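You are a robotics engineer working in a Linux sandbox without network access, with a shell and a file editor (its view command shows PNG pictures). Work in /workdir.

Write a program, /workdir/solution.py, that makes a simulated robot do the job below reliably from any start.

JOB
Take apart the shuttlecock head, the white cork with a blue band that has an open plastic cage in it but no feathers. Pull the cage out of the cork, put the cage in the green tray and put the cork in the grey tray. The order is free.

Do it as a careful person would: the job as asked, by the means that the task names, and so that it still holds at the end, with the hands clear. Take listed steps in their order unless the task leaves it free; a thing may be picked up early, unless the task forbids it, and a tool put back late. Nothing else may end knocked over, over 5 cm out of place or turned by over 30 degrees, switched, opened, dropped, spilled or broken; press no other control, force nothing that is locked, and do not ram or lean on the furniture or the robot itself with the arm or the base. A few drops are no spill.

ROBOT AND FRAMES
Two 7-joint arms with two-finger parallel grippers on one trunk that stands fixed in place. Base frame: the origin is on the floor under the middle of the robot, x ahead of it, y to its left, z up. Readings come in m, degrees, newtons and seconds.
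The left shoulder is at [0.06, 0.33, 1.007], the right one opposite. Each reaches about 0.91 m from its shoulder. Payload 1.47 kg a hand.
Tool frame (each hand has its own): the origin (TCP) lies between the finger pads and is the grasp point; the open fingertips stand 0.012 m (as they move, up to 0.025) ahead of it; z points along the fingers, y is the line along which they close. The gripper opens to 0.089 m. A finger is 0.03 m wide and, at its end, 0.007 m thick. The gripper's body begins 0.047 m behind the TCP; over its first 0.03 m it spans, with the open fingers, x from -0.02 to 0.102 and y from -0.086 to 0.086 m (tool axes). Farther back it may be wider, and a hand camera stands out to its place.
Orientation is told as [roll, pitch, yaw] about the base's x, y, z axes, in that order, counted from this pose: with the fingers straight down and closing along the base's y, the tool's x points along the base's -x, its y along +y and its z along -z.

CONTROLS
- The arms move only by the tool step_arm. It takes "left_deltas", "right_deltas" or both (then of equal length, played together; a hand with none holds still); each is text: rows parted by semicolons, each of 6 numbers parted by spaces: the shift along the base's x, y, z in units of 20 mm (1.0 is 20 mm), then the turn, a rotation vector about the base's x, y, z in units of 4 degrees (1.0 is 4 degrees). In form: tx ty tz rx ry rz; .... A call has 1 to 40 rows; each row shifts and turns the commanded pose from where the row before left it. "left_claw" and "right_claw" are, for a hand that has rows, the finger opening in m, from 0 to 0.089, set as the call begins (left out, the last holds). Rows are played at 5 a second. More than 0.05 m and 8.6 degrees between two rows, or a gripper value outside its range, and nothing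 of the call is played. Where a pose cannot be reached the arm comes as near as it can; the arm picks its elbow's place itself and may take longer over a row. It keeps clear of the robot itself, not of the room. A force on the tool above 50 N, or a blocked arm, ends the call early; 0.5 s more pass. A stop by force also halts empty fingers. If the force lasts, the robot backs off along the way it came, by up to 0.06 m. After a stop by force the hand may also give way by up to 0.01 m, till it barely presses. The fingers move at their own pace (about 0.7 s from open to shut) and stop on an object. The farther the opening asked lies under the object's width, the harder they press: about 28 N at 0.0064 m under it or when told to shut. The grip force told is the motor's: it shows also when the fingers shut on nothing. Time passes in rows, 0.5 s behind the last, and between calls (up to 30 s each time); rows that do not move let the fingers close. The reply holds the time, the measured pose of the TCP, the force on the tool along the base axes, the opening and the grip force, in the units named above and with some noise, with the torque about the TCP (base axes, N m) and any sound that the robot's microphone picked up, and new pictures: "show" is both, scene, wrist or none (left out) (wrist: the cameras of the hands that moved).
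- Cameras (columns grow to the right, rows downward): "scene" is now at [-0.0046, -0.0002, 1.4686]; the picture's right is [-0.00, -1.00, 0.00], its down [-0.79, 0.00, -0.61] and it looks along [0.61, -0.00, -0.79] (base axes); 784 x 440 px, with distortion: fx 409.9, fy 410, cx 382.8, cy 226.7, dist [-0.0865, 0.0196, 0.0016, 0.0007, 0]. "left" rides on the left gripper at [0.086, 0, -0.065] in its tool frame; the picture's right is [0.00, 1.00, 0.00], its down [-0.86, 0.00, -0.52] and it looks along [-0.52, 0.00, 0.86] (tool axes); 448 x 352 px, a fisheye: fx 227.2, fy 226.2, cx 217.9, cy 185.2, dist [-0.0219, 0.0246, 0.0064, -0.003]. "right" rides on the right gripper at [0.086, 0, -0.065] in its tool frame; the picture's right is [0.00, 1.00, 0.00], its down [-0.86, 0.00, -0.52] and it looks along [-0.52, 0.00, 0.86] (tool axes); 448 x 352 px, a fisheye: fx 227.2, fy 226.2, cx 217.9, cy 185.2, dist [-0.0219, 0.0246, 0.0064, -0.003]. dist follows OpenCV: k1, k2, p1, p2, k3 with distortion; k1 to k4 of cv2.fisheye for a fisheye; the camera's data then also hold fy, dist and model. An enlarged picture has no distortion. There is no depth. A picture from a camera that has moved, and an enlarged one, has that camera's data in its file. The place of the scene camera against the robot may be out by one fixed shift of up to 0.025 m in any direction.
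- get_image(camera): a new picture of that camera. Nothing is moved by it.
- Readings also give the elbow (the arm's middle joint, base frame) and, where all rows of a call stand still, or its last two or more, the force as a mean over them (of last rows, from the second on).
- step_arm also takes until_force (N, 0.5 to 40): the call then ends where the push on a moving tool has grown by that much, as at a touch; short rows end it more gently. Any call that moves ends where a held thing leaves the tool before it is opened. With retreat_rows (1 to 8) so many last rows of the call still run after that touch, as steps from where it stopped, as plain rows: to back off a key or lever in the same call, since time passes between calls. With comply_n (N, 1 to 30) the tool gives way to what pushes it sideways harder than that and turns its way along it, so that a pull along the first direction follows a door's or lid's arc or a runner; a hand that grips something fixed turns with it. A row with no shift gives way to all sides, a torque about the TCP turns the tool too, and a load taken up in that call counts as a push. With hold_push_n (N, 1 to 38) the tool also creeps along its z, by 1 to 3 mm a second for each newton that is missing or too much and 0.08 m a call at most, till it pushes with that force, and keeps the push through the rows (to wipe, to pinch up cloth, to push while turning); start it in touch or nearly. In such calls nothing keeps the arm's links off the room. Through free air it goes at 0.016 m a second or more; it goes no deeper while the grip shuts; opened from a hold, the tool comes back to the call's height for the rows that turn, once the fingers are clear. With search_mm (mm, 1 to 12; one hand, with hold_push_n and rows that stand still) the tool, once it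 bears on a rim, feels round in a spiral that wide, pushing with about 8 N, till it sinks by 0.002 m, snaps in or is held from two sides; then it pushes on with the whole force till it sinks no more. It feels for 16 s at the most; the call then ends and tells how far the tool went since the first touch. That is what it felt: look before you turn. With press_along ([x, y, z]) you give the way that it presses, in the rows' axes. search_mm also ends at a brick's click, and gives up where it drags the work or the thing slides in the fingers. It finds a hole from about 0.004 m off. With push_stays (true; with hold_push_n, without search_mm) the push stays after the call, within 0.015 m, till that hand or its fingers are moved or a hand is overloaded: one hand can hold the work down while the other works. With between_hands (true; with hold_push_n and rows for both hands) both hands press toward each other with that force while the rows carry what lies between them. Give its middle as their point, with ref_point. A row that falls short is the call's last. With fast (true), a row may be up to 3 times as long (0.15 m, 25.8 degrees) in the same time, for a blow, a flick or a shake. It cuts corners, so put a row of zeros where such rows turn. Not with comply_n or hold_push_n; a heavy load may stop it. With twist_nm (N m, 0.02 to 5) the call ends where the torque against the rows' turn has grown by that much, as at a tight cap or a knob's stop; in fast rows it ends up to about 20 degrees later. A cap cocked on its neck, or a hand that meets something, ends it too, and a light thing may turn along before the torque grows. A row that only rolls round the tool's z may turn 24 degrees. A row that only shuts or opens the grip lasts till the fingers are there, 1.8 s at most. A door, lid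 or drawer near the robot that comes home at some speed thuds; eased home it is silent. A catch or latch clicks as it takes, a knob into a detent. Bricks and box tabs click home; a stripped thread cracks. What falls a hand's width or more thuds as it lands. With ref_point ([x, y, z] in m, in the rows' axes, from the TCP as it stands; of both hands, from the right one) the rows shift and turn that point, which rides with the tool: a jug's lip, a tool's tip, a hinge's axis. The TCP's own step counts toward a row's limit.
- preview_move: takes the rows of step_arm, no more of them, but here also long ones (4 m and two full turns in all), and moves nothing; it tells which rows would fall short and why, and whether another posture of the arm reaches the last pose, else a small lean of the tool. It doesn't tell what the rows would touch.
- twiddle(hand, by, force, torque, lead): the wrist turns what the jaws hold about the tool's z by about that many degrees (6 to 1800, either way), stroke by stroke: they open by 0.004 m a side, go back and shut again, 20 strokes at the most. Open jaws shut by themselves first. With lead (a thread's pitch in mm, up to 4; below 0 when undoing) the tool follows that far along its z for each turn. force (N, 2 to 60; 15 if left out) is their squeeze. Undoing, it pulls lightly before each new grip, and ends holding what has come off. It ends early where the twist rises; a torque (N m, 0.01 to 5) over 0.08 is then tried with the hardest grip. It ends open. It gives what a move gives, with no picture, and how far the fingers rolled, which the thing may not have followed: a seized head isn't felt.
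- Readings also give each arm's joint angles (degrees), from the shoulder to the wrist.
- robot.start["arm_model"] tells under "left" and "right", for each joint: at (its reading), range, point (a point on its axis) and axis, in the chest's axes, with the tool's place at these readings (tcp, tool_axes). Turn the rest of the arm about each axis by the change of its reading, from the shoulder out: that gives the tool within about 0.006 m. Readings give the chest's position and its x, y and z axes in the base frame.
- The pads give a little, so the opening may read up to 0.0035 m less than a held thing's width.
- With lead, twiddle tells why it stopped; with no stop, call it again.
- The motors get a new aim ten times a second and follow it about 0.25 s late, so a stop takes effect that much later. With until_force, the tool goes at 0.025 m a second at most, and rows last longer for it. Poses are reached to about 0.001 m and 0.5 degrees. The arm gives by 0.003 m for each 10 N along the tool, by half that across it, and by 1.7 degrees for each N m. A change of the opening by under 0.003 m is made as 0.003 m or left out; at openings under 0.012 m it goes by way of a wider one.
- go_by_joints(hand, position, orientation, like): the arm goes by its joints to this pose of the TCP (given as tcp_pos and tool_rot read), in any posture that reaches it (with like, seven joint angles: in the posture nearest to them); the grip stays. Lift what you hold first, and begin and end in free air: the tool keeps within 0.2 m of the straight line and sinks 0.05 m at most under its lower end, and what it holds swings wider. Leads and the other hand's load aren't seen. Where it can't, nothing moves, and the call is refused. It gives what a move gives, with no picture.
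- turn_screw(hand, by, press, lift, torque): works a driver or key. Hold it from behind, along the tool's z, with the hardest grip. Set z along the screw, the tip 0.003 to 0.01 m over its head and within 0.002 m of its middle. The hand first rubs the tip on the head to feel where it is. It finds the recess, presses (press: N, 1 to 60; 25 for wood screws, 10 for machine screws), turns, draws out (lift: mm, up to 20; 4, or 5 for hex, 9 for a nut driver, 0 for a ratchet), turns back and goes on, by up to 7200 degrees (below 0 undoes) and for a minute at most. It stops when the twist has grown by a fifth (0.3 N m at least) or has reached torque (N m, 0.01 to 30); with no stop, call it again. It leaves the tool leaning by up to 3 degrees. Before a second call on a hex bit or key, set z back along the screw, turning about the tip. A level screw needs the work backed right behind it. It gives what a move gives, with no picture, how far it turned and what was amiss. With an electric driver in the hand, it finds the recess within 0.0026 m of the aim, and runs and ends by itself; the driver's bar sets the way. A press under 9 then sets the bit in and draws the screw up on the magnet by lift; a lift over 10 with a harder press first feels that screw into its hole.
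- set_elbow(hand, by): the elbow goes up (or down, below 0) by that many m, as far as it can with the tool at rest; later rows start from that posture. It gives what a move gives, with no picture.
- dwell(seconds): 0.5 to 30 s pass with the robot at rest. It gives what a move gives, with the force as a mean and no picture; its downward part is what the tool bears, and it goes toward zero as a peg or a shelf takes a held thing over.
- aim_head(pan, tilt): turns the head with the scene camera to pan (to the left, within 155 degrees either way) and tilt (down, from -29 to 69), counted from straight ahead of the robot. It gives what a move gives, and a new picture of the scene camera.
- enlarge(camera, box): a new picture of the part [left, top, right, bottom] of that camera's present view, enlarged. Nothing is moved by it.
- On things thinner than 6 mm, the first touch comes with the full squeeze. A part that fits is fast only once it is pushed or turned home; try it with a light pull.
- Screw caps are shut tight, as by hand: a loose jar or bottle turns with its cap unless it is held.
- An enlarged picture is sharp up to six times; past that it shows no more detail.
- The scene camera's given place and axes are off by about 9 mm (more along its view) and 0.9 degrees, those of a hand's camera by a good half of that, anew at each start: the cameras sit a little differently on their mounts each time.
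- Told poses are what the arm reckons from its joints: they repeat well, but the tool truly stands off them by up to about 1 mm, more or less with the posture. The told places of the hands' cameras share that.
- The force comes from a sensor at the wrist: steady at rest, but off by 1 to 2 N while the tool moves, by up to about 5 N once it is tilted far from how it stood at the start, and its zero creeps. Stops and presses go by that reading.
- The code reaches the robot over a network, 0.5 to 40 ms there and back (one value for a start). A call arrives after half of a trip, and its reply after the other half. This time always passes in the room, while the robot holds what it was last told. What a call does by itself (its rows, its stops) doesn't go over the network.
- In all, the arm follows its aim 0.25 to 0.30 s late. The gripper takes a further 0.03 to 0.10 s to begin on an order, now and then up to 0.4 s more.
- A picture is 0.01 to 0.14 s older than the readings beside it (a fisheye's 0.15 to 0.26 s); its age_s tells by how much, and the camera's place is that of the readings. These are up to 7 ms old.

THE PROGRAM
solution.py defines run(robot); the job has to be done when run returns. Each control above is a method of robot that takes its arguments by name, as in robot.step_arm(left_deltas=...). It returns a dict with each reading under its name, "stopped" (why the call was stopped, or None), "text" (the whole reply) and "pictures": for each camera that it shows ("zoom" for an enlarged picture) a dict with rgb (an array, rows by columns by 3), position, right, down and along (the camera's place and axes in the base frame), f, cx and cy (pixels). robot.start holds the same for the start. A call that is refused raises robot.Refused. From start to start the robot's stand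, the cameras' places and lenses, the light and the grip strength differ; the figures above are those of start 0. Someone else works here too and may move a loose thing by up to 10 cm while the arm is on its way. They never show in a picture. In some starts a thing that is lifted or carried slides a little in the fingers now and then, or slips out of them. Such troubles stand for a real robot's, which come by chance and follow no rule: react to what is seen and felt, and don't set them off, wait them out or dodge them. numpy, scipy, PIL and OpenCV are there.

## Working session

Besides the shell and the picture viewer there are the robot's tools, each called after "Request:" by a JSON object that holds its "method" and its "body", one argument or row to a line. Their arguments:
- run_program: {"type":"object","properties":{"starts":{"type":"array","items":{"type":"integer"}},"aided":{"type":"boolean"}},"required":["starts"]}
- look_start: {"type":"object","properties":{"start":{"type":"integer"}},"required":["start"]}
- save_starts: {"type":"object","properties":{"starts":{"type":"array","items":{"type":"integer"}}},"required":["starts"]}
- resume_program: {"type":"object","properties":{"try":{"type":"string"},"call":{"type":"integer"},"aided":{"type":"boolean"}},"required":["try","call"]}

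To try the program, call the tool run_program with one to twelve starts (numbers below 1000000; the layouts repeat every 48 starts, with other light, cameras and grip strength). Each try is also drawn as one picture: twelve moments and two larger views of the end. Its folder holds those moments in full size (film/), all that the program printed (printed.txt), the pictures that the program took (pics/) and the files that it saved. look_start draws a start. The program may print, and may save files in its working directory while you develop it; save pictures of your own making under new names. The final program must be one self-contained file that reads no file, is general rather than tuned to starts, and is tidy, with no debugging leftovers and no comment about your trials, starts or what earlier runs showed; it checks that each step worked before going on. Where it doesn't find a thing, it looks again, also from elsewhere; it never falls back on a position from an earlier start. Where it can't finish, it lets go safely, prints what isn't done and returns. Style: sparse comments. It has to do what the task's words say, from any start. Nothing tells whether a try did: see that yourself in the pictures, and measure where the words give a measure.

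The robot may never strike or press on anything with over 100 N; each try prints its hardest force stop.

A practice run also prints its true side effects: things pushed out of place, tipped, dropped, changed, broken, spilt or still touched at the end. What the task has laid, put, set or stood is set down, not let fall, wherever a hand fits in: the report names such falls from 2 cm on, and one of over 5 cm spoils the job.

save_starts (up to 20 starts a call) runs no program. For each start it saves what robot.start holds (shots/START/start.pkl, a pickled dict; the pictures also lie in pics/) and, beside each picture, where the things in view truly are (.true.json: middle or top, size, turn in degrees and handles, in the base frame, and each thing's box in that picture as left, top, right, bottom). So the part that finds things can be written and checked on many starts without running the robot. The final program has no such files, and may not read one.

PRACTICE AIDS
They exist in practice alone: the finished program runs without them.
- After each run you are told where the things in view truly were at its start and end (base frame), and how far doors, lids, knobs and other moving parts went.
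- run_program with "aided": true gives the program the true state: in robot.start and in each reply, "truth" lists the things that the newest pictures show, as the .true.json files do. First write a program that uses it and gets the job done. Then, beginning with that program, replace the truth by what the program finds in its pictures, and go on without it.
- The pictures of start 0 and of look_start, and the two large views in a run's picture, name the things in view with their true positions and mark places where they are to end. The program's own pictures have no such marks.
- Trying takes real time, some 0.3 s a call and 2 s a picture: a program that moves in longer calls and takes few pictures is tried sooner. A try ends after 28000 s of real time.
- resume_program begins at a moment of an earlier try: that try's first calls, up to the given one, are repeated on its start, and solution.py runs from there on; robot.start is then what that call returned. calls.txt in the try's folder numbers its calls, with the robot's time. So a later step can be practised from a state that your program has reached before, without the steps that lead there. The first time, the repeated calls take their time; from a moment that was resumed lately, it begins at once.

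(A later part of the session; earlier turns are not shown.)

Request:
{"method": "run_program", "body": {
  "starts": [106,107,108,109,110],
  "aided": true
}}

```text
start 106: the program ran to its end; ended at 143 s after 83 calls; force stops 0; side effects: none; picture: runs/014_start106/film.png
truly, at the start (base frame, m): head cork middle [0.773, -0.039, 0.763], turned 84.0 degrees; stalk frame middle [0.776, -0.013, 0.766], turned 84.0 degrees; frames tray middle [0.62, 0.13, 0.767], turned -90.0 degrees; corks tray middle [0.64, -0.25, 0.765], turned -90.0 degrees; blue-banded cork middle [0.649, -0.279, 0.765], turned -40.0 degrees; blue-banded cork middle [0.653, -0.246, 0.765], turned -55.0 degrees; blue-banded cork middle [0.622, -0.211, 0.765], turned 70.0 degrees; blue-banded cork middle [0.657, -0.213, 0.765], turned -70.0 degrees; clear tape roll middle [0.777, -0.202, 0.757], turned -90.0 degrees; stalk frame middle [0.625, 0.175, 0.774], turned -90.0 degrees; feather middle [0.818, -0.37, 0.752], turned -98.0 degrees; feather middle [0.835, -0.367, 0.753], turned -85.0 degrees; bare cork middle [0.844, -0.155, 0.763], turned -90.0 degrees; feather middle [0.667, 0.28, 0.761], turned -140.0 degrees; feather middle [0.66, 0.283, 0.752], turned -170.0 degrees; black-banded cork middle [0.854, -0.099, 0.762], turned -31.0 degrees
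truly, at the end (base frame, m): head cork middle [0.615, -0.278, 0.766], turned -1.0 degrees; stalk frame middle [0.61, 0.089, 0.769], turned -136.0 degrees; frames tray middle [0.62, 0.13, 0.767], turned -90.0 degrees; corks tray middle [0.64, -0.25, 0.765], turned -90.0 degrees; feather middle [0.652, 0.391, 0.752], turned 178.0 degrees; feather middle [0.667, 0.492, 0.752], turned -54.0 degrees; feather middle [0.65, 0.375, 0.752], turned 167.0 degrees; feather middle [0.679, 0.383, 0.758], turned 122.0 degrees; feather middle [0.678, 0.373, 0.759], turned 120.0 degrees; feather middle [0.657, 0.35, 0.762], turned 153.0 degrees; feather middle [0.683, 0.376, 0.755], turned 176.0 degrees; feather middle [0.683, 0.36, 0.757], turned 142.0 degrees; feather middle [0.675, 0.354, 0.761], turned 178.0 degrees; feather middle [0.669, 0.332, 0.767], turned 157.0 degrees; feather middle [0.644, 0.346, 0.752], turned -174.0 degrees; feather middle [0.708, 0.391, 0.753], turned 142.0 degrees
MOVED grey 0.13 [ 0.02 -0.09  0.  ]
MOVED head [-0.02  0.04  0.  ]
MOVED green 0.078 [-0.04 -0.02  0.  ]
MOVED green 0.13 [0.01 0.04 0.  ]
MOVED grey 0.078 [ 0.03 -0.02  0.  ]
Done.

start 107: the program ran to its end; ended at 628 s after 374 calls; force stops 0; side effects: none; picture: runs/014_start107/film.png
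truly, at the start (base frame, m): head cork middle [0.723, 0.011, 0.763], turned 84.0 degrees; stalk frame middle [0.726, 0.037, 0.766], turned 84.0 degrees; frames tray middle [0.57, 0.18, 0.767], turned -90.0 degrees; corks tray middle [0.59, -0.2, 0.765], turned -90.0 degrees; stalk frame middle [0.575, 0.225, 0.774], turned -90.0 degrees; blue-banded cork middle [0.572, -0.161, 0.765], turned 70.0 degrees; feather middle [0.617, 0.33, 0.761], turned -140.0 degrees; blue-banded cork middle [0.603, -0.196, 0.765], turned -55.0 degrees; blue-banded cork middle [0.599, -0.229, 0.765], turned -40.0 degrees; feather middle [0.591, 0.375, 0.761], turned -122.0 degrees; feather middle [0.61, 0.333, 0.752], turned -170.0 degrees; feather middle [0.627, 0.331, 0.762], turned -145.0 degrees; blue-banded cork middle [0.607, -0.163, 0.765], turned -70.0 degrees; feather middle [0.619, 0.364, 0.768], turned 175.0 degrees; feather middle [0.612, 0.35, 0.752], turned -172.0 degrees; feather middle [0.603, 0.366, 0.753], turned -170.0 degrees
truly, at the end (base frame, m): head cork middle [0.672, -0.028, 0.762], turned 56.0 degrees; stalk frame middle [0.686, 0.012, 0.765], turned 171.0 degrees; frames tray middle [0.57, 0.18, 0.767], turned -90.0 degrees; corks tray middle [0.59, -0.2, 0.765], turned -90.0 degrees; feather middle [0.628, 0.423, 0.759], turned 120.0 degrees; feather middle [0.629, 0.433, 0.758], turned 122.0 degrees; feather middle [0.607, 0.4, 0.762], turned 153.0 degrees; feather middle [0.633, 0.426, 0.755], turned 176.0 degrees; feather middle [0.634, 0.393, 0.764], turned -154.0 degrees; feather middle [0.619, 0.382, 0.767], turned 157.0 degrees; feather middle [0.625, 0.404, 0.761], turned 178.0 degrees; feather middle [0.633, 0.41, 0.757], turned 142.0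 degrees; feather middle [0.602, 0.441, 0.752], turned 178.0 degrees; feather middle [0.6, 0.425, 0.752], turned 167.0 degrees; feather middle [0.654, 0.429, 0.754], turned 136.0 degrees; feather middle [0.656, 0.374, 0.766], turned 172.0 degrees
MOVED grey 0.13 [0.02 0.08 0.  ]
MOVED green 0.13 [-0.03 -0.04  0.  ]
MOVED head [-0.1   0.01  0.  ]
Setback: the head is no longer where it was seen
MOVED green 0.078 [-0.08  0.03  0.  ]
Setback: the green tray could not be measured
Setback: the green tray could not be measured
Setback: the green tray could not be measured
Setback: the green tray could not be measured
Setback: the green tray could not be measured
Setback: the green tray could not be measured
Setback: the green tray could not be measured
Setback: the green tray could not be measured
Setback: the green tray could not be measured
Setback: the green tray could not be measured
Setback: the green tray could not be measured
Setback: the green tray could not be measured
Setback: the green tray could not be measured
Setback: the green tray could not be measured
Setback: the green tray could not be measured
Setback: the green tray could not be measured
Setback: the green tray could not be measured
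Not done: the cork is not in the grey tray; the cage is not in the green tray

start 108: the program ran to its end; ended at 302 s after 174 calls; force stops 0; side effects: none; picture: runs/014_start108/film.png
truly, at the start (base frame, m): head cork middle [0.823, 0.011, 0.763], turned 84.0 degrees; stalk frame middle [0.826, 0.037, 0.766], turned 84.0 degrees; frames tray middle [0.67, 0.18, 0.767], turned -90.0 degrees; corks tray middle [0.69, -0.2, 0.765], turned -90.0 degrees; blue-banded cork middle [0.672, -0.161, 0.765], turned 70.0 degrees; blue-banded cork middle [0.703, -0.196, 0.765], turned -55.0 degrees; blue-banded cork middle [0.699, -0.229, 0.765], turned -40.0 degrees; blue-banded cork middle [0.707, -0.163, 0.765], turned -70.0 degrees; stalk frame middle [0.675, 0.225, 0.774], turned -90.0 degrees
truly, at the end (base frame, m): head cork middle [0.823, 0.011, 0.763], turned 84.0 degrees; stalk frame middle [0.826, 0.037, 0.766], turned 84.0 degrees; frames tray middle [0.67, 0.18, 0.767], turned -90.0 degrees; corks tray middle [0.69, -0.2, 0.765], turned -90.0 degrees; feather middle [0.7, 0.425, 0.752], turned 167.0 degrees; feather middle [0.702, 0.441, 0.752], turned 178.0 degrees; feather middle [0.707, 0.4, 0.762], turned 153.0 degrees; feather middle [0.694, 0.396, 0.752], turned -174.0 degrees; feather middle [0.719, 0.382, 0.767], turned 157.0 degrees; feather middle [0.691, 0.375, 0.761], turned -122.0 degrees; feather middle [0.725, 0.404, 0.761], turned 178.0 degrees; feather middle [0.697, 0.376, 0.753], turned -168.0 degrees; feather middle [0.719, 0.364, 0.768], turned 175.0 degrees; feather middle [0.733, 0.426, 0.755], turned 176.0 degrees; feather middle [0.734, 0.393, 0.764], turned -154.0 degrees; feather middle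 [0.733, 0.41, 0.757], turned 142.0 degrees
MOVED grey 0.13 [ 0.08 -0.05  0.  ]
MOVED green 0.13 [ 0.01 -0.06  0.  ]
MOVED head [-0.02 -0.02  0.  ]
Setback: the head is no longer where it was seen
Setback: the head is no longer where it was seen
Setback: the head is no longer where it was seen
Setback: the head is no longer where it was seen
Setback: the head is no longer where it was seen
Setback: the head is no longer where it was seen
Setback: the head is no longer where it was seen
Setback: the head is no longer where it was seen
Setback: the head is no longer where it was seen
Setback: the head is no longer where it was seen
Setback: the head is no longer where it was seen
Setback: the head is no longer where it was seen
Setback: the head is no longer where it was seen
Setback: the head is no longer where it was seen
Setback: the head is no longer where it was seen
Setback: the head is no longer where it was seen
Setback: the head is no longer where it was seen
Setback: the head is no longer where it was seen
Setback: the head is no longer where it was seen
Not done: the cage is still in the cork; the cork is not in the grey tray; the cage is not in the green tray

start 109: the program ran to its end; ended at 446 s after 272 calls; force stops 0; side effects: none; picture: runs/014_start109/film.png
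truly, at the start (base frame, m): head cork middle [0.773, 0.011, 0.763], turned 84.0 degrees; stalk frame middle [0.776, 0.037, 0.766], turned 84.0 degrees; frames tray middle [0.62, 0.18, 0.767], turned -90.0 degrees; corks tray middle [0.64, -0.2, 0.765], turned -90.0 degrees; stalk frame middle [0.625, 0.225, 0.774], turned -90.0 degrees; blue-banded cork middle [0.622, -0.161, 0.765], turned 70.0 degrees; feather middle [0.667, 0.33, 0.761], turned -140.0 degrees; feather middle [0.66, 0.333, 0.752], turned -170.0 degrees; feather middle [0.641, 0.375, 0.761], turned -122.0 degrees; blue-banded cork middle [0.649, -0.229, 0.765], turned -40.0 degrees; feather middle [0.677, 0.331, 0.762], turned -145.0 degrees; blue-banded cork middle [0.653, -0.196, 0.765], turned -55.0 degrees; feather middle [0.662, 0.35, 0.752], turned -172.0 degrees; feather middle [0.647, 0.376, 0.753], turned -168.0 degrees; feather middle [0.669, 0.364, 0.768], turned 175.0 degrees; blue-banded cork middle [0.657, -0.163, 0.765], turned -70.0 degrees
truly, at the end (base frame, m): head cork middle [0.713, -0.015, 0.762], turned 89.0 degrees; stalk frame middle [0.685, 0.041, 0.765], turned -143.0 degrees; frames tray middle [0.62, 0.18, 0.767], turned -90.0 degrees; corks tray middle [0.64, -0.2, 0.765], turned -90.0 degrees; feather middle [0.657, 0.4, 0.762], turned 153.0 degrees; feather middle [0.652, 0.441, 0.752], turned 178.0 degrees; feather middle [0.65, 0.425, 0.752], turned 167.0 degrees; feather middle [0.669, 0.382, 0.767], turned 157.0 degrees; feather middle [0.678, 0.423, 0.759], turned 120.0 degrees; feather middle [0.679, 0.433, 0.758], turned 122.0 degrees; feather middle [0.675, 0.404, 0.761], turned 178.0 degrees; feather middle [0.644, 0.396, 0.752], turned -174.0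 degrees; feather middle [0.683, 0.426, 0.755], turned 176.0 degrees; feather middle [0.684, 0.393, 0.764], turned -154.0 degrees; feather middle [0.683, 0.41, 0.757], turned 142.0 degrees; feather middle [0.669, 0.364, 0.768], turned 175.0 degrees
MOVED grey 0.13 [0.06 0.06 0.  ]
MOVED head [-0.09 -0.    0.  ]
Setback: the head is no longer where it was seen
MOVED green 0.078 [ 0.06 -0.04  0.  ]
Setback: the green tray could not be measured
Setback: the green tray could not be measured
Setback: the green tray could not be measured
Setback: the green tray could not be measured
Setback: the green tray could not be measured
Setback: the green tray could not be measured
Setback: the green tray could not be measured
Setback: the green tray could not be measured
Setback: the green tray could not be measured
Setback: the green tray could not be measured
Setback: the green tray could not be measured
Setback: the green tray could not be measured
Setback: the green tray could not be measured
Setback: the green tray could not be measured
Setback: the green tray could not be measured
Setback: the green tray could not be measured
Setback: the green tray could not be measured
Not done: the cork is not in the grey tray; the cage is not in the green tray

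start 110: the program ran to its end; ended at 142 s after 80 calls; force stops 0; side effects: none; picture: runs/014_start110/film.png
truly, at the start (base frame, m): head cork middle [0.773, 0.061, 0.763], turned 84.0 degrees; stalk frame middle [0.776, 0.087, 0.766], turned 84.0 degrees; frames tray middle [0.62, 0.23, 0.767], turned -90.0 degrees; corks tray middle [0.64, -0.15, 0.765], turned -90.0 degrees; blue-banded cork middle [0.622, -0.111, 0.765], turned 70.0 degrees; stalk frame middle [0.625, 0.275, 0.774], turned -90.0 degrees; blue-banded cork middle [0.653, -0.146, 0.765], turned -55.0 degrees; blue-banded cork middle [0.649, -0.179, 0.765], turned -40.0 degrees; blue-banded cork middle [0.657, -0.113, 0.765], turned -70.0 degrees; feather middle [0.667, 0.38, 0.761], turned -140.0 degrees; feather middle [0.66, 0.383, 0.752], turned -170.0 degrees; feather middle [0.677, 0.381, 0.762], turned -145.0 degrees; feather middle [0.641, 0.425, 0.761], turned -122.0 degrees; feather middle [0.662, 0.4, 0.752], turned -172.0 degrees; feather middle [0.669, 0.414, 0.768], turned 175.0 degrees; feather middle [0.647, 0.426, 0.753], turned -168.0 degrees
truly, at the end (base frame, m): head cork middle [0.616, -0.176, 0.766], turned 1.0 degrees; stalk frame middle [0.607, 0.188, 0.769], turned -153.0 degrees; frames tray middle [0.62, 0.23, 0.767], turned -90.0 degrees; corks tray middle [0.64, -0.15, 0.765], turned -90.0 degrees; feather middle [0.669, 0.432, 0.767], turned 157.0 degrees; feather middle [0.657, 0.45, 0.762], turned 153.0 degrees; feather middle [0.669, 0.414, 0.768], turned 175.0 degrees; feather middle [0.641, 0.425, 0.761], turned -122.0 degrees; feather middle [0.644, 0.446, 0.752], turned -174.0 degrees; feather middle [0.647, 0.426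, 0.753], turned -168.0 degrees; feather middle [0.675, 0.454, 0.761], turned 178.0 degrees; feather middle [0.673, 0.405, 0.762], turned 126.0 degrees; feather middle [0.693, 0.415, 0.769], turned -175.0 degrees; feather middle [0.65, 0.475, 0.752], turned 167.0 degrees; feather middle [0.652, 0.491, 0.752], turned 178.0 degrees; feather middle [0.706, 0.424, 0.766], turned 172.0 degrees
MOVED head [-0.02  0.01  0.  ]
MOVED green 0.078 [-0.02  0.    0.  ]
MOVED grey 0.078 [-0.03 -0.02  0.  ]
MOVED grey 0.13 [-0.01 -0.08  0.  ]
Done.
```

```bash
cd /workdir && ls dev runs && wc -l dev/p*.py && cat dev/p1.py
```

```text
dev:
base0.py
build.sh
data.py
ed.py
ev1.py
ev2.py
ev3.py
ev4.py
ev5.py
ev6.py
ev7.py
ev8.py
fault.py
fault2.py
kin.py
lg.sh
mont.py
p1.py
p2.py
p3.py
rp.py
t1.py
t2.py
t3.py
v.py
wrap.py

runs:
002_start1
005_start3
006_start1
007_start15
007_start17
007_start2
007_start33
007_start4
007_start9
008_start101
008_start102
008_start103
009_start104
009_start105
009_start106
009_start107
009_start108
009_start109
009_start110
009_start111
009_start112
009_start113
009_start114
009_start115
010_start101
010_start102
010_start103
010_start104
010_start105
010_start110
011_start102
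011_start112
012_start102
013_start101
013_start102
013_start103
013_start104
013_start105
014_start106
014_start107
014_start108
014_start109
014_start110
  296 dev/p1.py
  344 dev/p2.py
  683 dev/p3.py
 1323 total
"""Pull the cage out of a shuttlecock's cork and put each part into its tray."""
import itertools
from contextlib import suppress
from dataclasses import dataclass
from typing import NamedTuple

import cv2
import numpy as np
from scipy import ndimage
from scipy.optimize import least_squares
from scipy.spatial import cKDTree
from scipy.spatial.transform import Rotation

UP = np.array([0.0, 0.0, 1.0])
FINGERS_DOWN = np.diag([-1.0, 1.0, -1.0])
FINGER_HALF_WIDTH, FINGER_THICKNESS = 0.015, 0.007
WRIST_BEHIND, WRIST_ASIDE = 0.247, 0.076
EASY_STRETCH, FULL_STRETCH = 0.615, 0.644  # shoulder to wrist
REST_OPENING = 0.055

# Places on the head's axis count from the centre of the cork's dome toward the cage.
CORK_RADIUS, CORK_FACE = 0.013, 0.010
FACE_RADIUS, HOLE_RADIUS = 0.0112, 0.0055
BAND_AT, BAND_HALF_WIDTH = 0.0072, 0.002
HUB_RADIUS = 0.0115
RING_RADIUS, RING_START, RING_END = 0.0195, 0.041, 0.045
PROFILE = {  # (place on the axis, radius)
    "cork": [(-CORK_RADIUS * np.cos(a), CORK_RADIUS * np.sin(a))
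             for a in np.radians(range(0, 91, 15))] + [(CORK_FACE, CORK_RADIUS)],
    "cage": [(0.005, 0.005), (CORK_FACE, HUB_RADIUS), (RING_START, RING_RADIUS),
             (RING_END, RING_RADIUS)],
}
PROFILE["head"] = PROFILE["cork"] + PROFILE["cage"]
RESTING_SLOPES = {  # (slope of the axis, play) in degrees, the usual one first
    "head": [(9, 0)],
    "cork": [(15, 30), (65, 25), (-90, 0)],
    "cage": [(14, 0), (90, 0), (-90, 0)],
}

TRAY_WALL, TRAY_FLOOR, TRAY_CORNER = 0.0033, 0.004, 0.010
USUAL_TABLE_HEIGHT = 0.74  # where the measuring of it begins
CARRY_HEIGHT = 0.048
TOUCH_FORCE = 3.5


class Grip(NamedTuple):
    turn: float  # of the tool's azimuth against the part's
    at: float
    width: float
    opening: float
    cost: float


def slanted_grips(turn, at, width, slants):
    """Grips across a round part; the slanted ones reach farther, and the part mostly falls in line."""
    return [Grip(turn + sign * slant, at, width, width + 0.022 + slant / 2500, (slant / 18) ** 2)
            for slant in slants for sign in ((1, -1) if slant else (1,))]


PULLING_GRIPS = slanted_grips(0, -0.0014, 0.026, (0, 10, 20, 30))  # leave the cage free
RING_GRIPS = slanted_grips(180, 0.043, 0.039, (0, 15, 30))
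GRIPS = {
    "head": PULLING_GRIPS + RING_GRIPS + [Grip(turn, 0.019, 0.061, 0.084, 3)
                                          for turn in (65, -65, 115, -115)],
    "cork": (slanted_grips(0, 0.002, 0.026, (0, 20)) + slanted_grips(180, 0.002, 0.026, (0, 20))
             + [Grip(turn, 0.001, 0.027, 0.05, 2) for turn in (60, -60, 90, -90, 120, -120)]),
    "cage": (RING_GRIPS + slanted_grips(0, 0.043, 0.039, (0, 15))
             + [Grip(turn, 0.026, 0.042, 0.068, 3) for turn in (65, -65, 115, -115)]),
}


class Setback(Exception):
    """A step did not work; the job goes on from the state that it left."""


class FellShort(Setback):
    """An arm did not reach its goal."""


def unit(v):
    return v / np.maximum(np.linalg.norm(v, axis=-1, keepdims=True), 1e-9)


def direction(azimuth, slope=0.0):
    az, up = np.broadcast_arrays(np.radians(azimuth), np.radians(slope))
    return np.stack([np.cos(az) * np.cos(up), np.sin(az) * np.cos(up), np.sin(up)], -1)


def azimuth_of(v):
    return float(np.degrees(np.arctan2(v[1], v[0])))


def slope_of(v):
    return float(np.degrees(np.arctan2(v[2], np.hypot(v[0], v[1]))))


def wrap(angle):
    return (angle + 180.0) % 360.0 - 180.0


def flat_distance(a, b):
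    return np.linalg.norm(np.asarray(a)[..., :2] - np.asarray(b)[..., :2], axis=-1)


def tool_axes(azimuth, tilt):
    """Fingers leaning from straight down toward the azimuth, closing level, camera on top."""
    x, z = direction(azimuth, tilt), direction(azimuth, tilt - 90.0)
    return np.stack([x, np.cross(z, x), z], -1)


def lean_of(axes):
    """The azimuth and tilt that tool_axes takes."""
    return np.degrees([np.arctan2(axes[0, 1], -axes[1, 1]), np.arctan2(axes[2, 0], -axes[2, 2])])


def tip_ahead(opening):
    """How far the fingertips, which swing on links, stand ahead of the TCP."""
    return np.sqrt(0.055 ** 2 - (opening / 2 - 0.009) ** 2) - 0.030


def finger_points(opening):
    """Points on one finger, its back and its links, in tool axes."""
    half, tip = opening / 2, tip_ahead(opening)
    boxes = [(FINGER_HALF_WIDTH, FINGER_THICKNESS, tip - 0.038, tip),
             (0.010, 0.013, tip - 0.045, tip - 0.007),
             (0.016, 0.042, -0.075, tip - 0.055)]
    return np.array([point for width, thickness, back, front in boxes
                     for point in itertools.product(np.linspace(-width, width, 5),
                                                    (half, half + thickness),
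                                                    np.linspace(back, front, 6))])


def gripper_points(opening):
    finger = finger_points(opening)
    return np.concatenate([finger, finger * [1, -1, 1]])


class Part(NamedTuple):
    kind: str
    origin: np.ndarray
    axis: np.ndarray

    def seen_from(self, place, axes):
        return Part(self.kind, (self.origin - place) @ axes, self.axis @ axes)

    def carried_by(self, place, axes):
        return Part(self.kind, place + axes @ self.origin, axes @ self.axis)

    def surface(self, margin=0.0):
        across = np.linalg.svd(self.axis[None])[2][1:]
        circle = direction(np.arange(0, 360, 30))[:, :2] @ across
        return np.concatenate([self.origin + at * self.axis + (radius + margin) * circle
                               for at, radius in PROFILE[self.kind]])


def resting_height(kind, slope):
    """The height of a part's origin over what it lies on."""
    at, radius = np.array(PROFILE[kind]).T
    slope = np.radians(slope)[..., None]
    return (radius * np.cos(slope) - at * np.sin(slope)).max(-1)


def maximise(score, guess, span, rounds=6, first=600):
    """Narrowing random search about the best few; score rates many rows of parameters at once."""
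    rng = np.random.default_rng(0)
    leaders, span = np.array([guess], float), np.array(span, float)
    for step, count in enumerate([first] + [500] * (rounds - 1)):
        trials = leaders[np.arange(count) % len(leaders)]
        trials[len(leaders):] += span * rng.uniform(-1, 1, (count - len(leaders), len(span)))
        values = np.concatenate([score(part) for part in np.array_split(trials, count // 500)])
        leaders = trials[np.argsort(-values)[:max(2, 24 >> step)]]
        span = span * min(0.6, 3.0 / count ** (1 / np.count_nonzero(span)) if step == 0 else 1)
    return leaders[0], float(values.max())


def sample(image, pixels, outside=0.0):
    return ndimage.map_coordinates(image, [pixels[..., 1], pixels[..., 0]], order=1, cval=outside)


def camera_axes(picture):
    return np.stack([picture["right"], picture["down"], picture["along"]], -1)


def colour_cast(picture):
    """The colour of the brighter half of a picture, which is the table's."""
    grey = picture["rgb"].mean(2)
    bright = picture["rgb"][grey >= np.median(grey)] + 1.0
    return np.median(bright / bright.mean(1, keepdims=True), axis=0)


class View:
    """An enlarged picture as a pinhole camera in the base frame."""

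    def __init__(self, picture, place, white):
        self.rgb = np.float32(picture["rgb"] / white)
        self.grey = self.rgb.mean(2)
        self.place, self.axes = place, camera_axes(picture)
        self.f, self.centre = picture["f"], np.array([picture["cx"], picture["cy"]])
        self.visible = np.ones(self.grey.shape, np.float32)

    def project(self, points):
        local = (points - self.place) @ self.axes
        return self.f * local[..., :2] / np.maximum(local[..., 2:], 1e-3) + self.centre

    def rays(self, pixels):
        flat = (np.asarray(pixels) - self.centre) / self.f
        return unit(flat @ self.axes[:, :2].T + self.axes[:, 2])

    def on_level(self, pixels, height):
        rays = self.rays(pixels)
        return self.place + rays * (height - self.place[2]) / np.minimum(rays[..., 2:], -0.01)

    def pixels_per_metre(self, point):
        return self.f / max((point - self.place) @ self.axes[:, 2], 0.02)

    def hide(self, points):
        hull = cv2.convexHull(np.int32(np.clip(self.project(points), -5000, 5000)))
        cv2.fillConvexPoly(self.visible, hull, 0.0)

    def blueness(self):
        """Above zero on the band, below zero on the cork's bare face."""
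        red, _, blue = cv2.split(cv2.GaussianBlur(self.rgb, (0, 0), 0.7))
        return (blue - red) / (blue + red + 12.0)


def finger_shift(view, tcp, axes, opening):
    """Where the dark fingers seem to be against where they are (tool axes), and the contrast."""
    half, tip = opening / 2, tip_ahead(opening)
    outer = half + FINGER_THICKNESS
    edges = [  # the outline of one finger: from, to, outward
        ([-0.0142, half, tip - 0.025], [-0.0142, half, tip - 0.005], [-0.4, -0.9, 0]),
        ([-0.010, half, tip - 0.0008], [0.010, half, tip - 0.0008], [0, -0.9, 0.4]),
        ([0.0145, half + 0.003, tip - 0.0005], [0.0145, outer - 0.001, tip - 0.0005], [0.8, 0, 0.6]),
        ([0.015, outer, tip - 0.012], [0.015, outer, tip - 0.004], [0.4, 0.9, 0]),
    ]
    points = np.concatenate([np.linspace(a, b, 8) for a, b, _ in edges])
    outward = np.repeat([edge[2] for edge in edges], 8, axis=0)
    points, outward = (np.concatenate([v, v * [1, -1, 1]]) for v in (points, outward))
    light = cv2.GaussianBlur(np.minimum(view.grey / np.percentile(view.grey, 60), 1.2), (0, 0), 1.0)

    def contrast(shifts, gap):
        at = points + shifts[:, None]
        outside, inside = (sample(light, view.project(tcp + (at + side * outward) @ axes.T), 0.5)
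                           for side in (gap, -gap))
        return (outside - inside).mean(1)

    shift, _ = maximise(lambda s: contrast(s, 0.002), np.zeros(3), [0.018] * 3, 2, 8000)
    shift, _ = maximise(lambda s: contrast(s, 0.0008), shift, [0.005] * 3, 3, 2000)
    return maximise(lambda s: contrast(s, 0.0004), shift, [0.0015] * 3)


def fit_marks(view, kind, pose_of, guess, spread):
    """Match the blue band, and a lone cork's tan face, to the picture.

    pose_of turns parameters into origin and axis. Gives the parameters and how well the seen and
    the drawn marks overlap.
    """
    origin, axis = pose_of(guess)
    scale = view.pixels_per_metre(origin)
    steps = np.linspace(-0.024, 0.024, 97) * scale
    pixels = np.stack(np.meshgrid(steps, steps), -1) + view.project(origin + BAND_AT * axis)
    pixels = pixels[sample(view.visible, pixels) > 0.5]
    if len(pixels) < 2000:
        return guess, 0.0
    rays, blue = view.rays(pixels), sample(view.blueness(), pixels)

    def marked(tint, least):
        full = np.percentile(tint[tint > least], 70) if (tint > least).sum() > 20 else 2 * least
        return np.clip(tint / full * 1.8 - 0.25, 0, 1) * (tint > least / 2)

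    def drawn(parameters, blur):
        origin, axis = pose_of(parameters)
        eye = view.place - origin
        eye_along, ray_along = eye @ axis, rays @ axis
        eye_across, ray_across = eye - eye_along * axis, rays - np.outer(ray_along, axis)
        slant = np.linalg.norm(ray_across, axis=1) + 1e-6
        nearest = -(ray_across @ eye_across) / slant ** 2
        miss = np.linalg.norm(eye_across + nearest[:, None] * ray_across, axis=1)
        hit = nearest - np.sqrt(np.maximum(CORK_RADIUS ** 2 - miss ** 2, 0)) / slant
        band = np.minimum(CORK_RADIUS - miss,
                          (BAND_HALF_WIDTH - abs(eye_along + hit * ray_along - BAND_AT)) * slant)
        facing = np.maximum(-ray_along, 1e-3)
        off_axis = eye_across * facing[:, None] + (eye_along - CORK_FACE) * ray_across
        face = FACE_RADIUS * facing - np.linalg.norm(off_axis, axis=1)
        return 0.5 + 0.5 * np.tanh(np.array([band, face])[:len(seen)] / blur)

    seen = np.array([marked(blue, 0.25), marked(-blue, 0.1)])[:2 if kind == "cork" else 1]
    guess, spread = np.asarray(guess, float), np.asarray(spread, float)
    change = np.zeros(len(guess))
    for blur in (0.0012, max(0.0002, 0.7 / scale)):
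        change = least_squares(lambda c: np.append(drawn(guess + c * spread, blur) - seen, c),
                               change, max_nfev=25, xtol=1e-4, ftol=1e-4).x
    marks = drawn(guess + change * spread, blur)
    shared, either = np.minimum(marks, seen).sum(1), np.maximum(marks, seen).sum(1)
    sliver = 0.15 * shared[::-1] * (kind == "cork")
    return guess + change * spread, ((shared + sliver) / (either + sliver + 1)).min()
```

```bash
cd /workdir && cat dev/p2.py
```

```text
class Edges:
    """Maps, one for each direction, of how clearly an edge runs through each pixel."""

    DIRECTIONS = 12

    def __init__(self, view, near, detail=0.0005):
        self.view = view
        self.zoom = min(2.0, 1 / detail / view.pixels_per_metre(near))
        logs = np.log(cv2.resize(view.rgb, None, fx=self.zoom, fy=self.zoom,
                                 interpolation=cv2.INTER_AREA if self.zoom < 1 else cv2.INTER_LINEAR) + 10.0)
        channels = (logs.mean(2), logs[..., 2] - logs[..., 1])
        row, column = np.mgrid[-8:9, -8:9]
        strength = []
        for angle in np.arange(self.DIRECTIONS) * np.pi / self.DIRECTIONS:
            along = column * np.cos(angle) + row * np.sin(angle)
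            across = row * np.cos(angle) - column * np.sin(angle)
            kernel = across * np.exp(-along ** 2 / 24.0 - across ** 2 / 1.6)
            strength.append([abs(cv2.filter2D(c, -1, 2 * kernel / abs(kernel).sum()))
                             for c in channels])
        strength = np.array(strength)
        grain = np.median(strength[..., ::3, ::3], axis=(0, 2, 3))[:, None, None]
        strength = (strength / (0.012 + 4 * grain)).max(1)
        strength = np.maximum(strength - np.roll(strength, self.DIRECTIONS // 2, 0), 0) ** 2
        sharp = strength / (1 + (strength + cv2.dilate(strength.max(0), np.ones((3, 3)))) / 2)
        self.maps = np.maximum(sharp, 0.85 * ndimage.maximum_filter(sharp, (1, 3, 3)))
        self.maps = np.maximum(self.maps, 0.6 * ndimage.maximum_filter(sharp, (1, 7, 7)))
        blue = view.blueness()
        blue -= np.median(blue)
        self.blue, self.tan = (
            cv2.GaussianBlur(np.clip(tint, 0, 1), (0, 0), 0.001 * view.pixels_per_metre(near))
            for tint in ((blue - 0.1) / 0.3, (-blue - 0.05) / 0.07))

    def along(self, curves):
        """The mean clearness along curves (..., curve, point, xyz); unseen stretches count little."""
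        pixels = self.view.project(curves)
        step = np.diff(pixels, axis=-2)
        pixels = pixels[..., :-1, :] + step / 2
        turn = np.arctan2(step[..., 1], step[..., 0]) * self.DIRECTIONS / np.pi
        limit = np.array(self.maps.shape[:0:-1]) - 1
        cell = np.int32(np.clip((pixels + 0.5) * self.zoom, 0, limit))
        values = self.maps[np.int32(np.round(turn)) % self.DIRECTIONS, cell[..., 1], cell[..., 0]]
        return np.where(sample(self.view.visible, pixels) > 0.5, values, 0.2).mean((-1, -2))

    def _frames(self, origins, axes):
        origins, axes = origins[:, None, None], axes[:, None, None]
        sight = unit(origins - self.view.place)
        return origins, axes, sight, unit(np.cross(axes, sight))

    def cage(self, origins, axes):
        """How well a cage's ring and ribs show at each pose, with no feathers behind the ring."""
        origins, axes, _, side = self._frames(origins, axes)
        angle = np.linspace(0, 2 * np.pi, 21)[:, None]
        circle = np.cos(angle) * side + np.sin(angle) * np.cross(axes, side)

        def ring(at, radius):
            return self.along(origins + at * axes + radius * circle)

        def ribs(start, end, shares):
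            at = np.linspace(start, end, 7)[:, None]
            radius = HUB_RADIUS + (at - CORK_FACE) * 0.21
            return self.along(origins + at * axes + np.array(shares)[:, None, None] * radius * side)

        rim = (ring(RING_START, RING_RADIUS - 0.0004) + ring(RING_END, RING_RADIUS - 0.0004)) / 2
        beyond = ribs(RING_END + 0.016, RING_END + 0.028, [-1, -0.5, 0, 0.5, 1])
        around = ribs(CORK_FACE + 0.008, RING_START, [-1.5, 1.5])
        left, inner, right = (ribs(CORK_FACE + 0.002, RING_START, shares)
                              for shares in ([-1], np.linspace(-0.75, 0.75, 7), [1]))
        return (rim ** 2 * left * inner * right) ** 0.2 - (beyond + around) / 2

    def cork(self, origins, axes):
        """How well a cork's dome and the near rim of its face show at each pose."""
        origins, axes, sight, side = self._frames(origins, axes)
        angle = np.linspace(0, np.pi, 13)[:, None]
        across, out = CORK_RADIUS * np.cos(angle) * side, CORK_RADIUS * np.sin(angle)
        dome = self.along(origins + across + out * np.cross(side, sight))
        rim = self.along(origins + CORK_FACE * axes + across + out * np.cross(axes, side))
        return 0.7 * dome + 0.3 * rim

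    def ball(self, origins):
        """How well the round outline of a cork seen from above shows at each place."""
        origins, _, sight, side = self._frames(origins, direction([0.0]))
        angle = np.linspace(0, 2 * np.pi, 25)[:, None]
        circle = np.cos(angle) * side + np.sin(angle) * np.cross(side, sight)
        return self.along(origins + CORK_RADIUS * circle)

    def band(self, origins, axes):
        """How much of the near half of the band's middle line is blue at each pose."""
        origins, axes, _, side = self._frames(origins, axes)
        angle = np.linspace(0.3, np.pi - 0.3, 11)[:, None]
        arc = np.cos(angle) * side + np.sin(angle) * np.cross(axes, side)
        pixels = self.view.project(origins + BAND_AT * axes + CORK_RADIUS * arc)
        return sample(self.blue, pixels).mean((-1, -2))

    def face(self, origins, axes):
        """How well a cork's tan face and its hole show at each pose, and how squarely it is seen."""
        origins, axes, sight, side = self._frames(origins, axes)
        angle = np.linspace(0, 2 * np.pi, 13)[:, None]
        circle = np.cos(angle) * side + np.sin(angle) * np.cross(axes, side)
        middle = origins + CORK_FACE * axes
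        tan = sample(self.tan, self.view.project(middle + 0.8 * FACE_RADIUS * circle))
        hole = self.along(middle + HOLE_RADIUS * circle)
        return np.sqrt(tan.mean((-1, -2)) * hole), np.maximum(-(axes * sight).sum((1, 2, 3)), 0)

    def part(self, kind, origins, axes):
        if kind == "cage":
            return self.cage(origins, axes)
        outline, band = self.cork(origins, axes), self.band(origins, axes)
        if kind == "head":
            return self.cage(origins, axes) + (outline + band) / 2
        face, squarely = self.face(origins, axes)
        return (outline + band + (face - band) * squarely ** 2) / 2

    def confirms(self, part):
        """Whether what tells the part from its look-alikes shows."""
        if part.kind != "cork":
            needed = 0.3 if part.kind == "head" else 0.42
            return self.cage(part.origin[None], part.axis[None])[0] > needed
        (face,), (squarely,) = self.face(part.origin[None], part.axis[None])
        return face > 0.55 or squarely < 0.8


def patches(view, mask, level, smallest, longest):
    """The places of the patches in a mask, limited by their area (m2) and diagonal (m)."""
    _, _, stats, centres = cv2.connectedComponentsWithStats(np.uint8(mask & (view.visible > 0.5)))
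    spots = []
    for (_, _, width, height, area), centre in zip(stats[1:], centres[1:]):
        spot = view.on_level(centre, level + 0.018)
        scale = view.pixels_per_metre(spot)
        if area / scale ** 2 > smallest and 0.01 < np.hypot(width, height) / scale < longest:
            spots.append(spot)
    return spots


def tinted_spots(view, level, kind):
    """Places with the colour of the band or, for a lone cork, of its face."""
    blue = view.blueness()
    blue -= np.median(blue)
    return patches(view, (blue > 0.25) | (blue < -0.1) & (kind == "cork"), level, 12e-6, 0.055)


def busy_spots(view, level, earlier=None):
    """Places with many edges, leaving out the edges of an earlier picture of the same view."""
    middle = view.on_level(np.array(view.grey.shape[::-1]) / 2, level)
    scale = view.pixels_per_metre(middle)

    def clearness(picture):
        return cv2.resize(Edges(picture, middle, 0.0007).maps.max(0), view.grey.shape[::-1])

    edges = clearness(view) > 0.5
    if earlier is not None:
        edges &= ndimage.maximum_filter(clearness(earlier), 3) < 0.5
    density = cv2.GaussianBlur(edges * view.visible, (0, 0), 0.012 * scale)
    peaks = (density == ndimage.maximum_filter(density, int(0.04 * scale))) & (density > 0.15)
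    return list(view.on_level(np.argwhere(peaks)[:, ::-1], level + 0.018))


def fit_part(view, kind, spot, level, depth=0.0):
    """A part of this kind resting near the spot: (clearness, part), or None if there is none.

    The level that it rests on may be off by depth.
    """
    edges = Edges(view, spot)
    sight = (spot - view.place) / (spot - view.place)[2]
    anchor, span = (0.027, 0.018) if kind == "cage" else (BAND_AT, 0.012)

    def poses(trials):
        axes = direction(trials[..., 3], trials[..., 4])
        origins = spot + trials[..., :3] - anchor * axes
        origins[..., 2] = level + resting_height(kind, trials[..., 4])
        return origins + trials[..., 2:3] * sight, axes

    def score(trials):
        return edges.part(kind, *poses(trials))

    fits = []
    for slope, play in RESTING_SLOPES[kind]:
        best, _ = maximise(score, [0, 0, 0, 0, slope], [span, span, 0, 180, play], 4, 8000)
        fits.append(maximise(score, best, [0.003, 0.003, depth, 8, play / 4], 8, 2000))
    best, clearness = max(fits, key=lambda fit: fit[1])
    if not edges.confirms(Part(kind, *poses(best))):
        return None
    if kind != "cage":
        spread = [0.002, 0.002, 0, 5, 5] if kind == "cork" else [0.002, 0.002, 0, 0.3, 0]
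        best, overlap = fit_marks(view, kind, poses, best, spread)
        if overlap < 0.5:
            return None
    return clearness, Part(kind, *poses(best))


def fit_held(view, part):
    """The true pose of a cork or head that is held about as given; None if it does not show."""
    edges = Edges(view, part.origin)
    across = np.linalg.svd(part.axis[None])[2][1:]

    def poses(trials):
        return part.origin + trials[..., :3], unit(part.axis + trials[..., 3:] @ across)

    def score(trials):
        return (edges.part(part.kind, *poses(trials))
                - np.linalg.norm(trials * [8, 8, 8, 0.1, 0.1], axis=1))

    best, _ = maximise(score, np.zeros(5), [0.010] * 3 + [0.55] * 2, 4, 16000)
    best, _ = maximise(score, best, [0.004] * 3 + [0.12] * 2, 8, 3000)
    turn = 0.3 if part.kind == "cork" else 0.005
    best, overlap = fit_marks(view, part.kind, poses, best, [0.0006] * 3 + [turn] * 2)
    seen = Part(part.kind, *poses(best))
    return seen if overlap > 0.6 and edges.confirms(seen) else None


def other_things(view, level, part):
    """Points of the things around a part that differ in colour from the table."""
    view.hide(part.surface(0.005))
    logs = np.log(cv2.GaussianBlur(view.rgb, (0, 0), 2.0) + 10.0)
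    logs -= np.median(logs, axis=(0, 1))
    mask = ((np.ptp(logs, axis=2) > 0.08) | (logs.mean(2) < -1.0)) & (view.visible > 0.5)
    mask = ndimage.binary_opening(mask, iterations=3)
    return view.on_level(np.argwhere(mask[::4, ::4])[:, ::-1] * 4, level + CORK_RADIUS)


@dataclass
class Tray:
    colour: str
    takes: str
    half: np.ndarray
    height: float
    middle: np.ndarray = None  # of its foot
    turn: float = 0.0
    contents: tuple = ()
    count_before: int = None
    bumps: int = 0
    served: bool = False

    @property
    def axes(self):
        return direction([self.turn, self.turn + 90])

    def inset(self, points):
        """How far points lie inside the tray's outer wall; below zero outside it."""
        over = abs((points - self.middle) @ self.axes.T) - self.half + TRAY_CORNER
        return (TRAY_CORNER - np.linalg.norm(np.maximum(over, 0), axis=-1)
                - np.minimum(over.max(-1), 0))

    def wall_gap(self, points):
        beside = abs(self.inset(points) - TRAY_WALL / 2) - TRAY_WALL / 2
        above = points[..., 2] - self.middle[2] - self.height
        return np.where(above > 0, np.hypot(np.maximum(beside, 0), above), beside)

    def room(self, points):
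        """How far points over the tray's floor are from its wall and from what is in it."""
        inset = self.inset(points) - TRAY_WALL
        below_rim = points[..., 2] < self.middle[2] + self.height
        gap = np.where(below_rim, inset, self.wall_gap(points)) - 0.001
        radius, shoulder = (CORK_RADIUS, 0.011) if self.takes == "cork" else (0.027, 0.025)
        for centre in self.contents:
            above = np.maximum(points[..., 2] - self.middle[2] - TRAY_FLOOR - shoulder, 0)
            gap = np.minimum(gap, np.hypot(flat_distance(points, centre), above) - radius)
        return gap

    def spot(self, view, near, span):
        """How much the likeliest place of the tray stands out by its colour, and that place."""
        logs = np.log(cv2.GaussianBlur(view.rgb, (0, 0), 1.0) + 10.0)
        logs -= np.median(logs, axis=(0, 1))
        if self.colour == "green":
            likeness = 3.0 * (logs[..., 1] - logs[..., ::2].max(2))
        else:
            likeness = -1.5 * logs.max(2) - 8.0 * np.maximum(np.ptp(logs, axis=2) - 0.25, 0)
        likeness = np.clip(likeness, 0, 1) * view.visible
        outward = np.array([[1, 0], [0, 1], [-1, 0], [0, -1]])[:, None]
        border = (outward + np.linspace(-0.7, 0.7, 6)[:, None] * outward[..., ::-1]) * self.half

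        def contrast(trials):
            axes = direction(trials[:, 3, None, None] + [0, 90])
            inside, outside = (
                sample(likeness, view.project(trials[:, None, None, :3] + ring @ axes), 0.3).mean(-1)
                for ring in (border - 0.008 * outward, border + 0.025 * outward))
            return ((inside - outside).mean(1) + (inside - outside).min(1)) / 2

        guess = np.append(near + self.height / 2 * UP, 0)
        best, value = maximise(contrast, guess, [span, span, 0, 90], 4, 30000)
        return value, best[:3] - self.height / 2 * UP

    def fit(self, view, near, turn_span, depth=0.0):
        """Take the tray's place from its rim in the picture; tells whether that showed clearly."""
        corner = direction(np.arange(4)[:, None] * 90 + np.linspace(0, 90, 4))[..., :2]
        centres = np.sign(corner[:, 1:2]) * (self.half - TRAY_CORNER)
        rims = []
        for radius in (TRAY_CORNER - 0.0008, TRAY_CORNER - TRAY_WALL):
            bends = centres + radius * corner
            sides = np.linspace(bends[:, -1], np.roll(bends[:, 0], -1, 0), 9, axis=1)[:, 1:-1]
            rims.append(np.concatenate([bends, sides], 1).reshape(-1, 2))
        sight = (near - view.place) / (near - view.place)[2]

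        def middle(trials):
            return near + trials[..., :3] * [1, 1, 0] + trials[..., 2:3] * sight

        def score(edges):
            return lambda trials: edges.along(
                middle(trials)[:, None, None] + (self.height - TRAY_WALL / 2) * UP
                + np.array(rims) @ direction(trials[:, 3, None, None] + [0, 90]))

        best, _ = maximise(score(Edges(view, near, 0.002)), [0, 0, 0, self.turn],
                           [0.04, 0.04, depth, turn_span], 4, 16000)
        best, clearness = maximise(score(Edges(view, near, 0.0007)), best,
                                   [0.008, 0.008, depth, 6], 8, 6000)
        if clearness < 0.55:
            return False
        self.middle, self.turn = middle(best), best[3]
        return True

    def read_contents(self, view):
        """Take the places of the pale things in the tray from a picture from above."""
        steps = [np.arange(-half, half, 0.001) for half in self.half + 0.01]
        grid = self.middle + 0.016 * UP + np.stack(np.meshgrid(*steps), -1) @ self.axes
        pixels = view.project(grid)
        inside = ((self.inset(view.on_level(pixels, self.middle[2] + self.height)) > 0.005)
                  & (self.inset(grid) > TRAY_WALL) & (sample(view.visible, pixels) > 0.5))
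        if inside.mean() < 0.2:
            raise Setback(f"the {self.colour} tray is hidden")
        smooth = cv2.GaussianBlur(view.rgb, (0, 0), 1.0)
        logs = np.log(np.stack([sample(c, pixels) for c in cv2.split(smooth)], -1) + 5.0)
        if self.colour == "green":
            green = logs[..., 1] - logs[..., ::2].mean(-1)
            pale = ndimage.binary_closing(inside & (green < 0.6 * np.median(green[inside])),
                                          iterations=7)
        else:
            logs -= np.percentile(logs[inside], 35, axis=0)
            bright = logs.max(-1) > max(0.6, 0.58 * np.percentile(logs.max(-1)[inside], 99))
            pale = inside & (bright | (np.ptp(logs, axis=-1) > 0.25))
        radius, spacing = (12, 0.0156) if self.takes == "cork" else (17, 0.030)
        disc = np.float32(np.hypot(*np.mgrid[-radius:radius + 1, -radius:radius + 1]) <= radius)
        found = []
        while True:
            filled = cv2.filter2D(np.float32(pale), -1, disc / disc.sum())
            filled = cv2.GaussianBlur(filled, (0, 0), 1.5)
            if filled.max() < 0.42:
                break
            found.append(grid.reshape(-1, 3)[filled.argmax()])
            pale &= flat_distance(grid, found[-1]) > spacing
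        if self.takes == "cork":
            ball = Edges(view, self.middle).ball
            found = [maximise(ball, centre - 0.002 * UP, [0.006, 0.006, 0])[0] for centre in found]
        self.contents = tuple(found)
```

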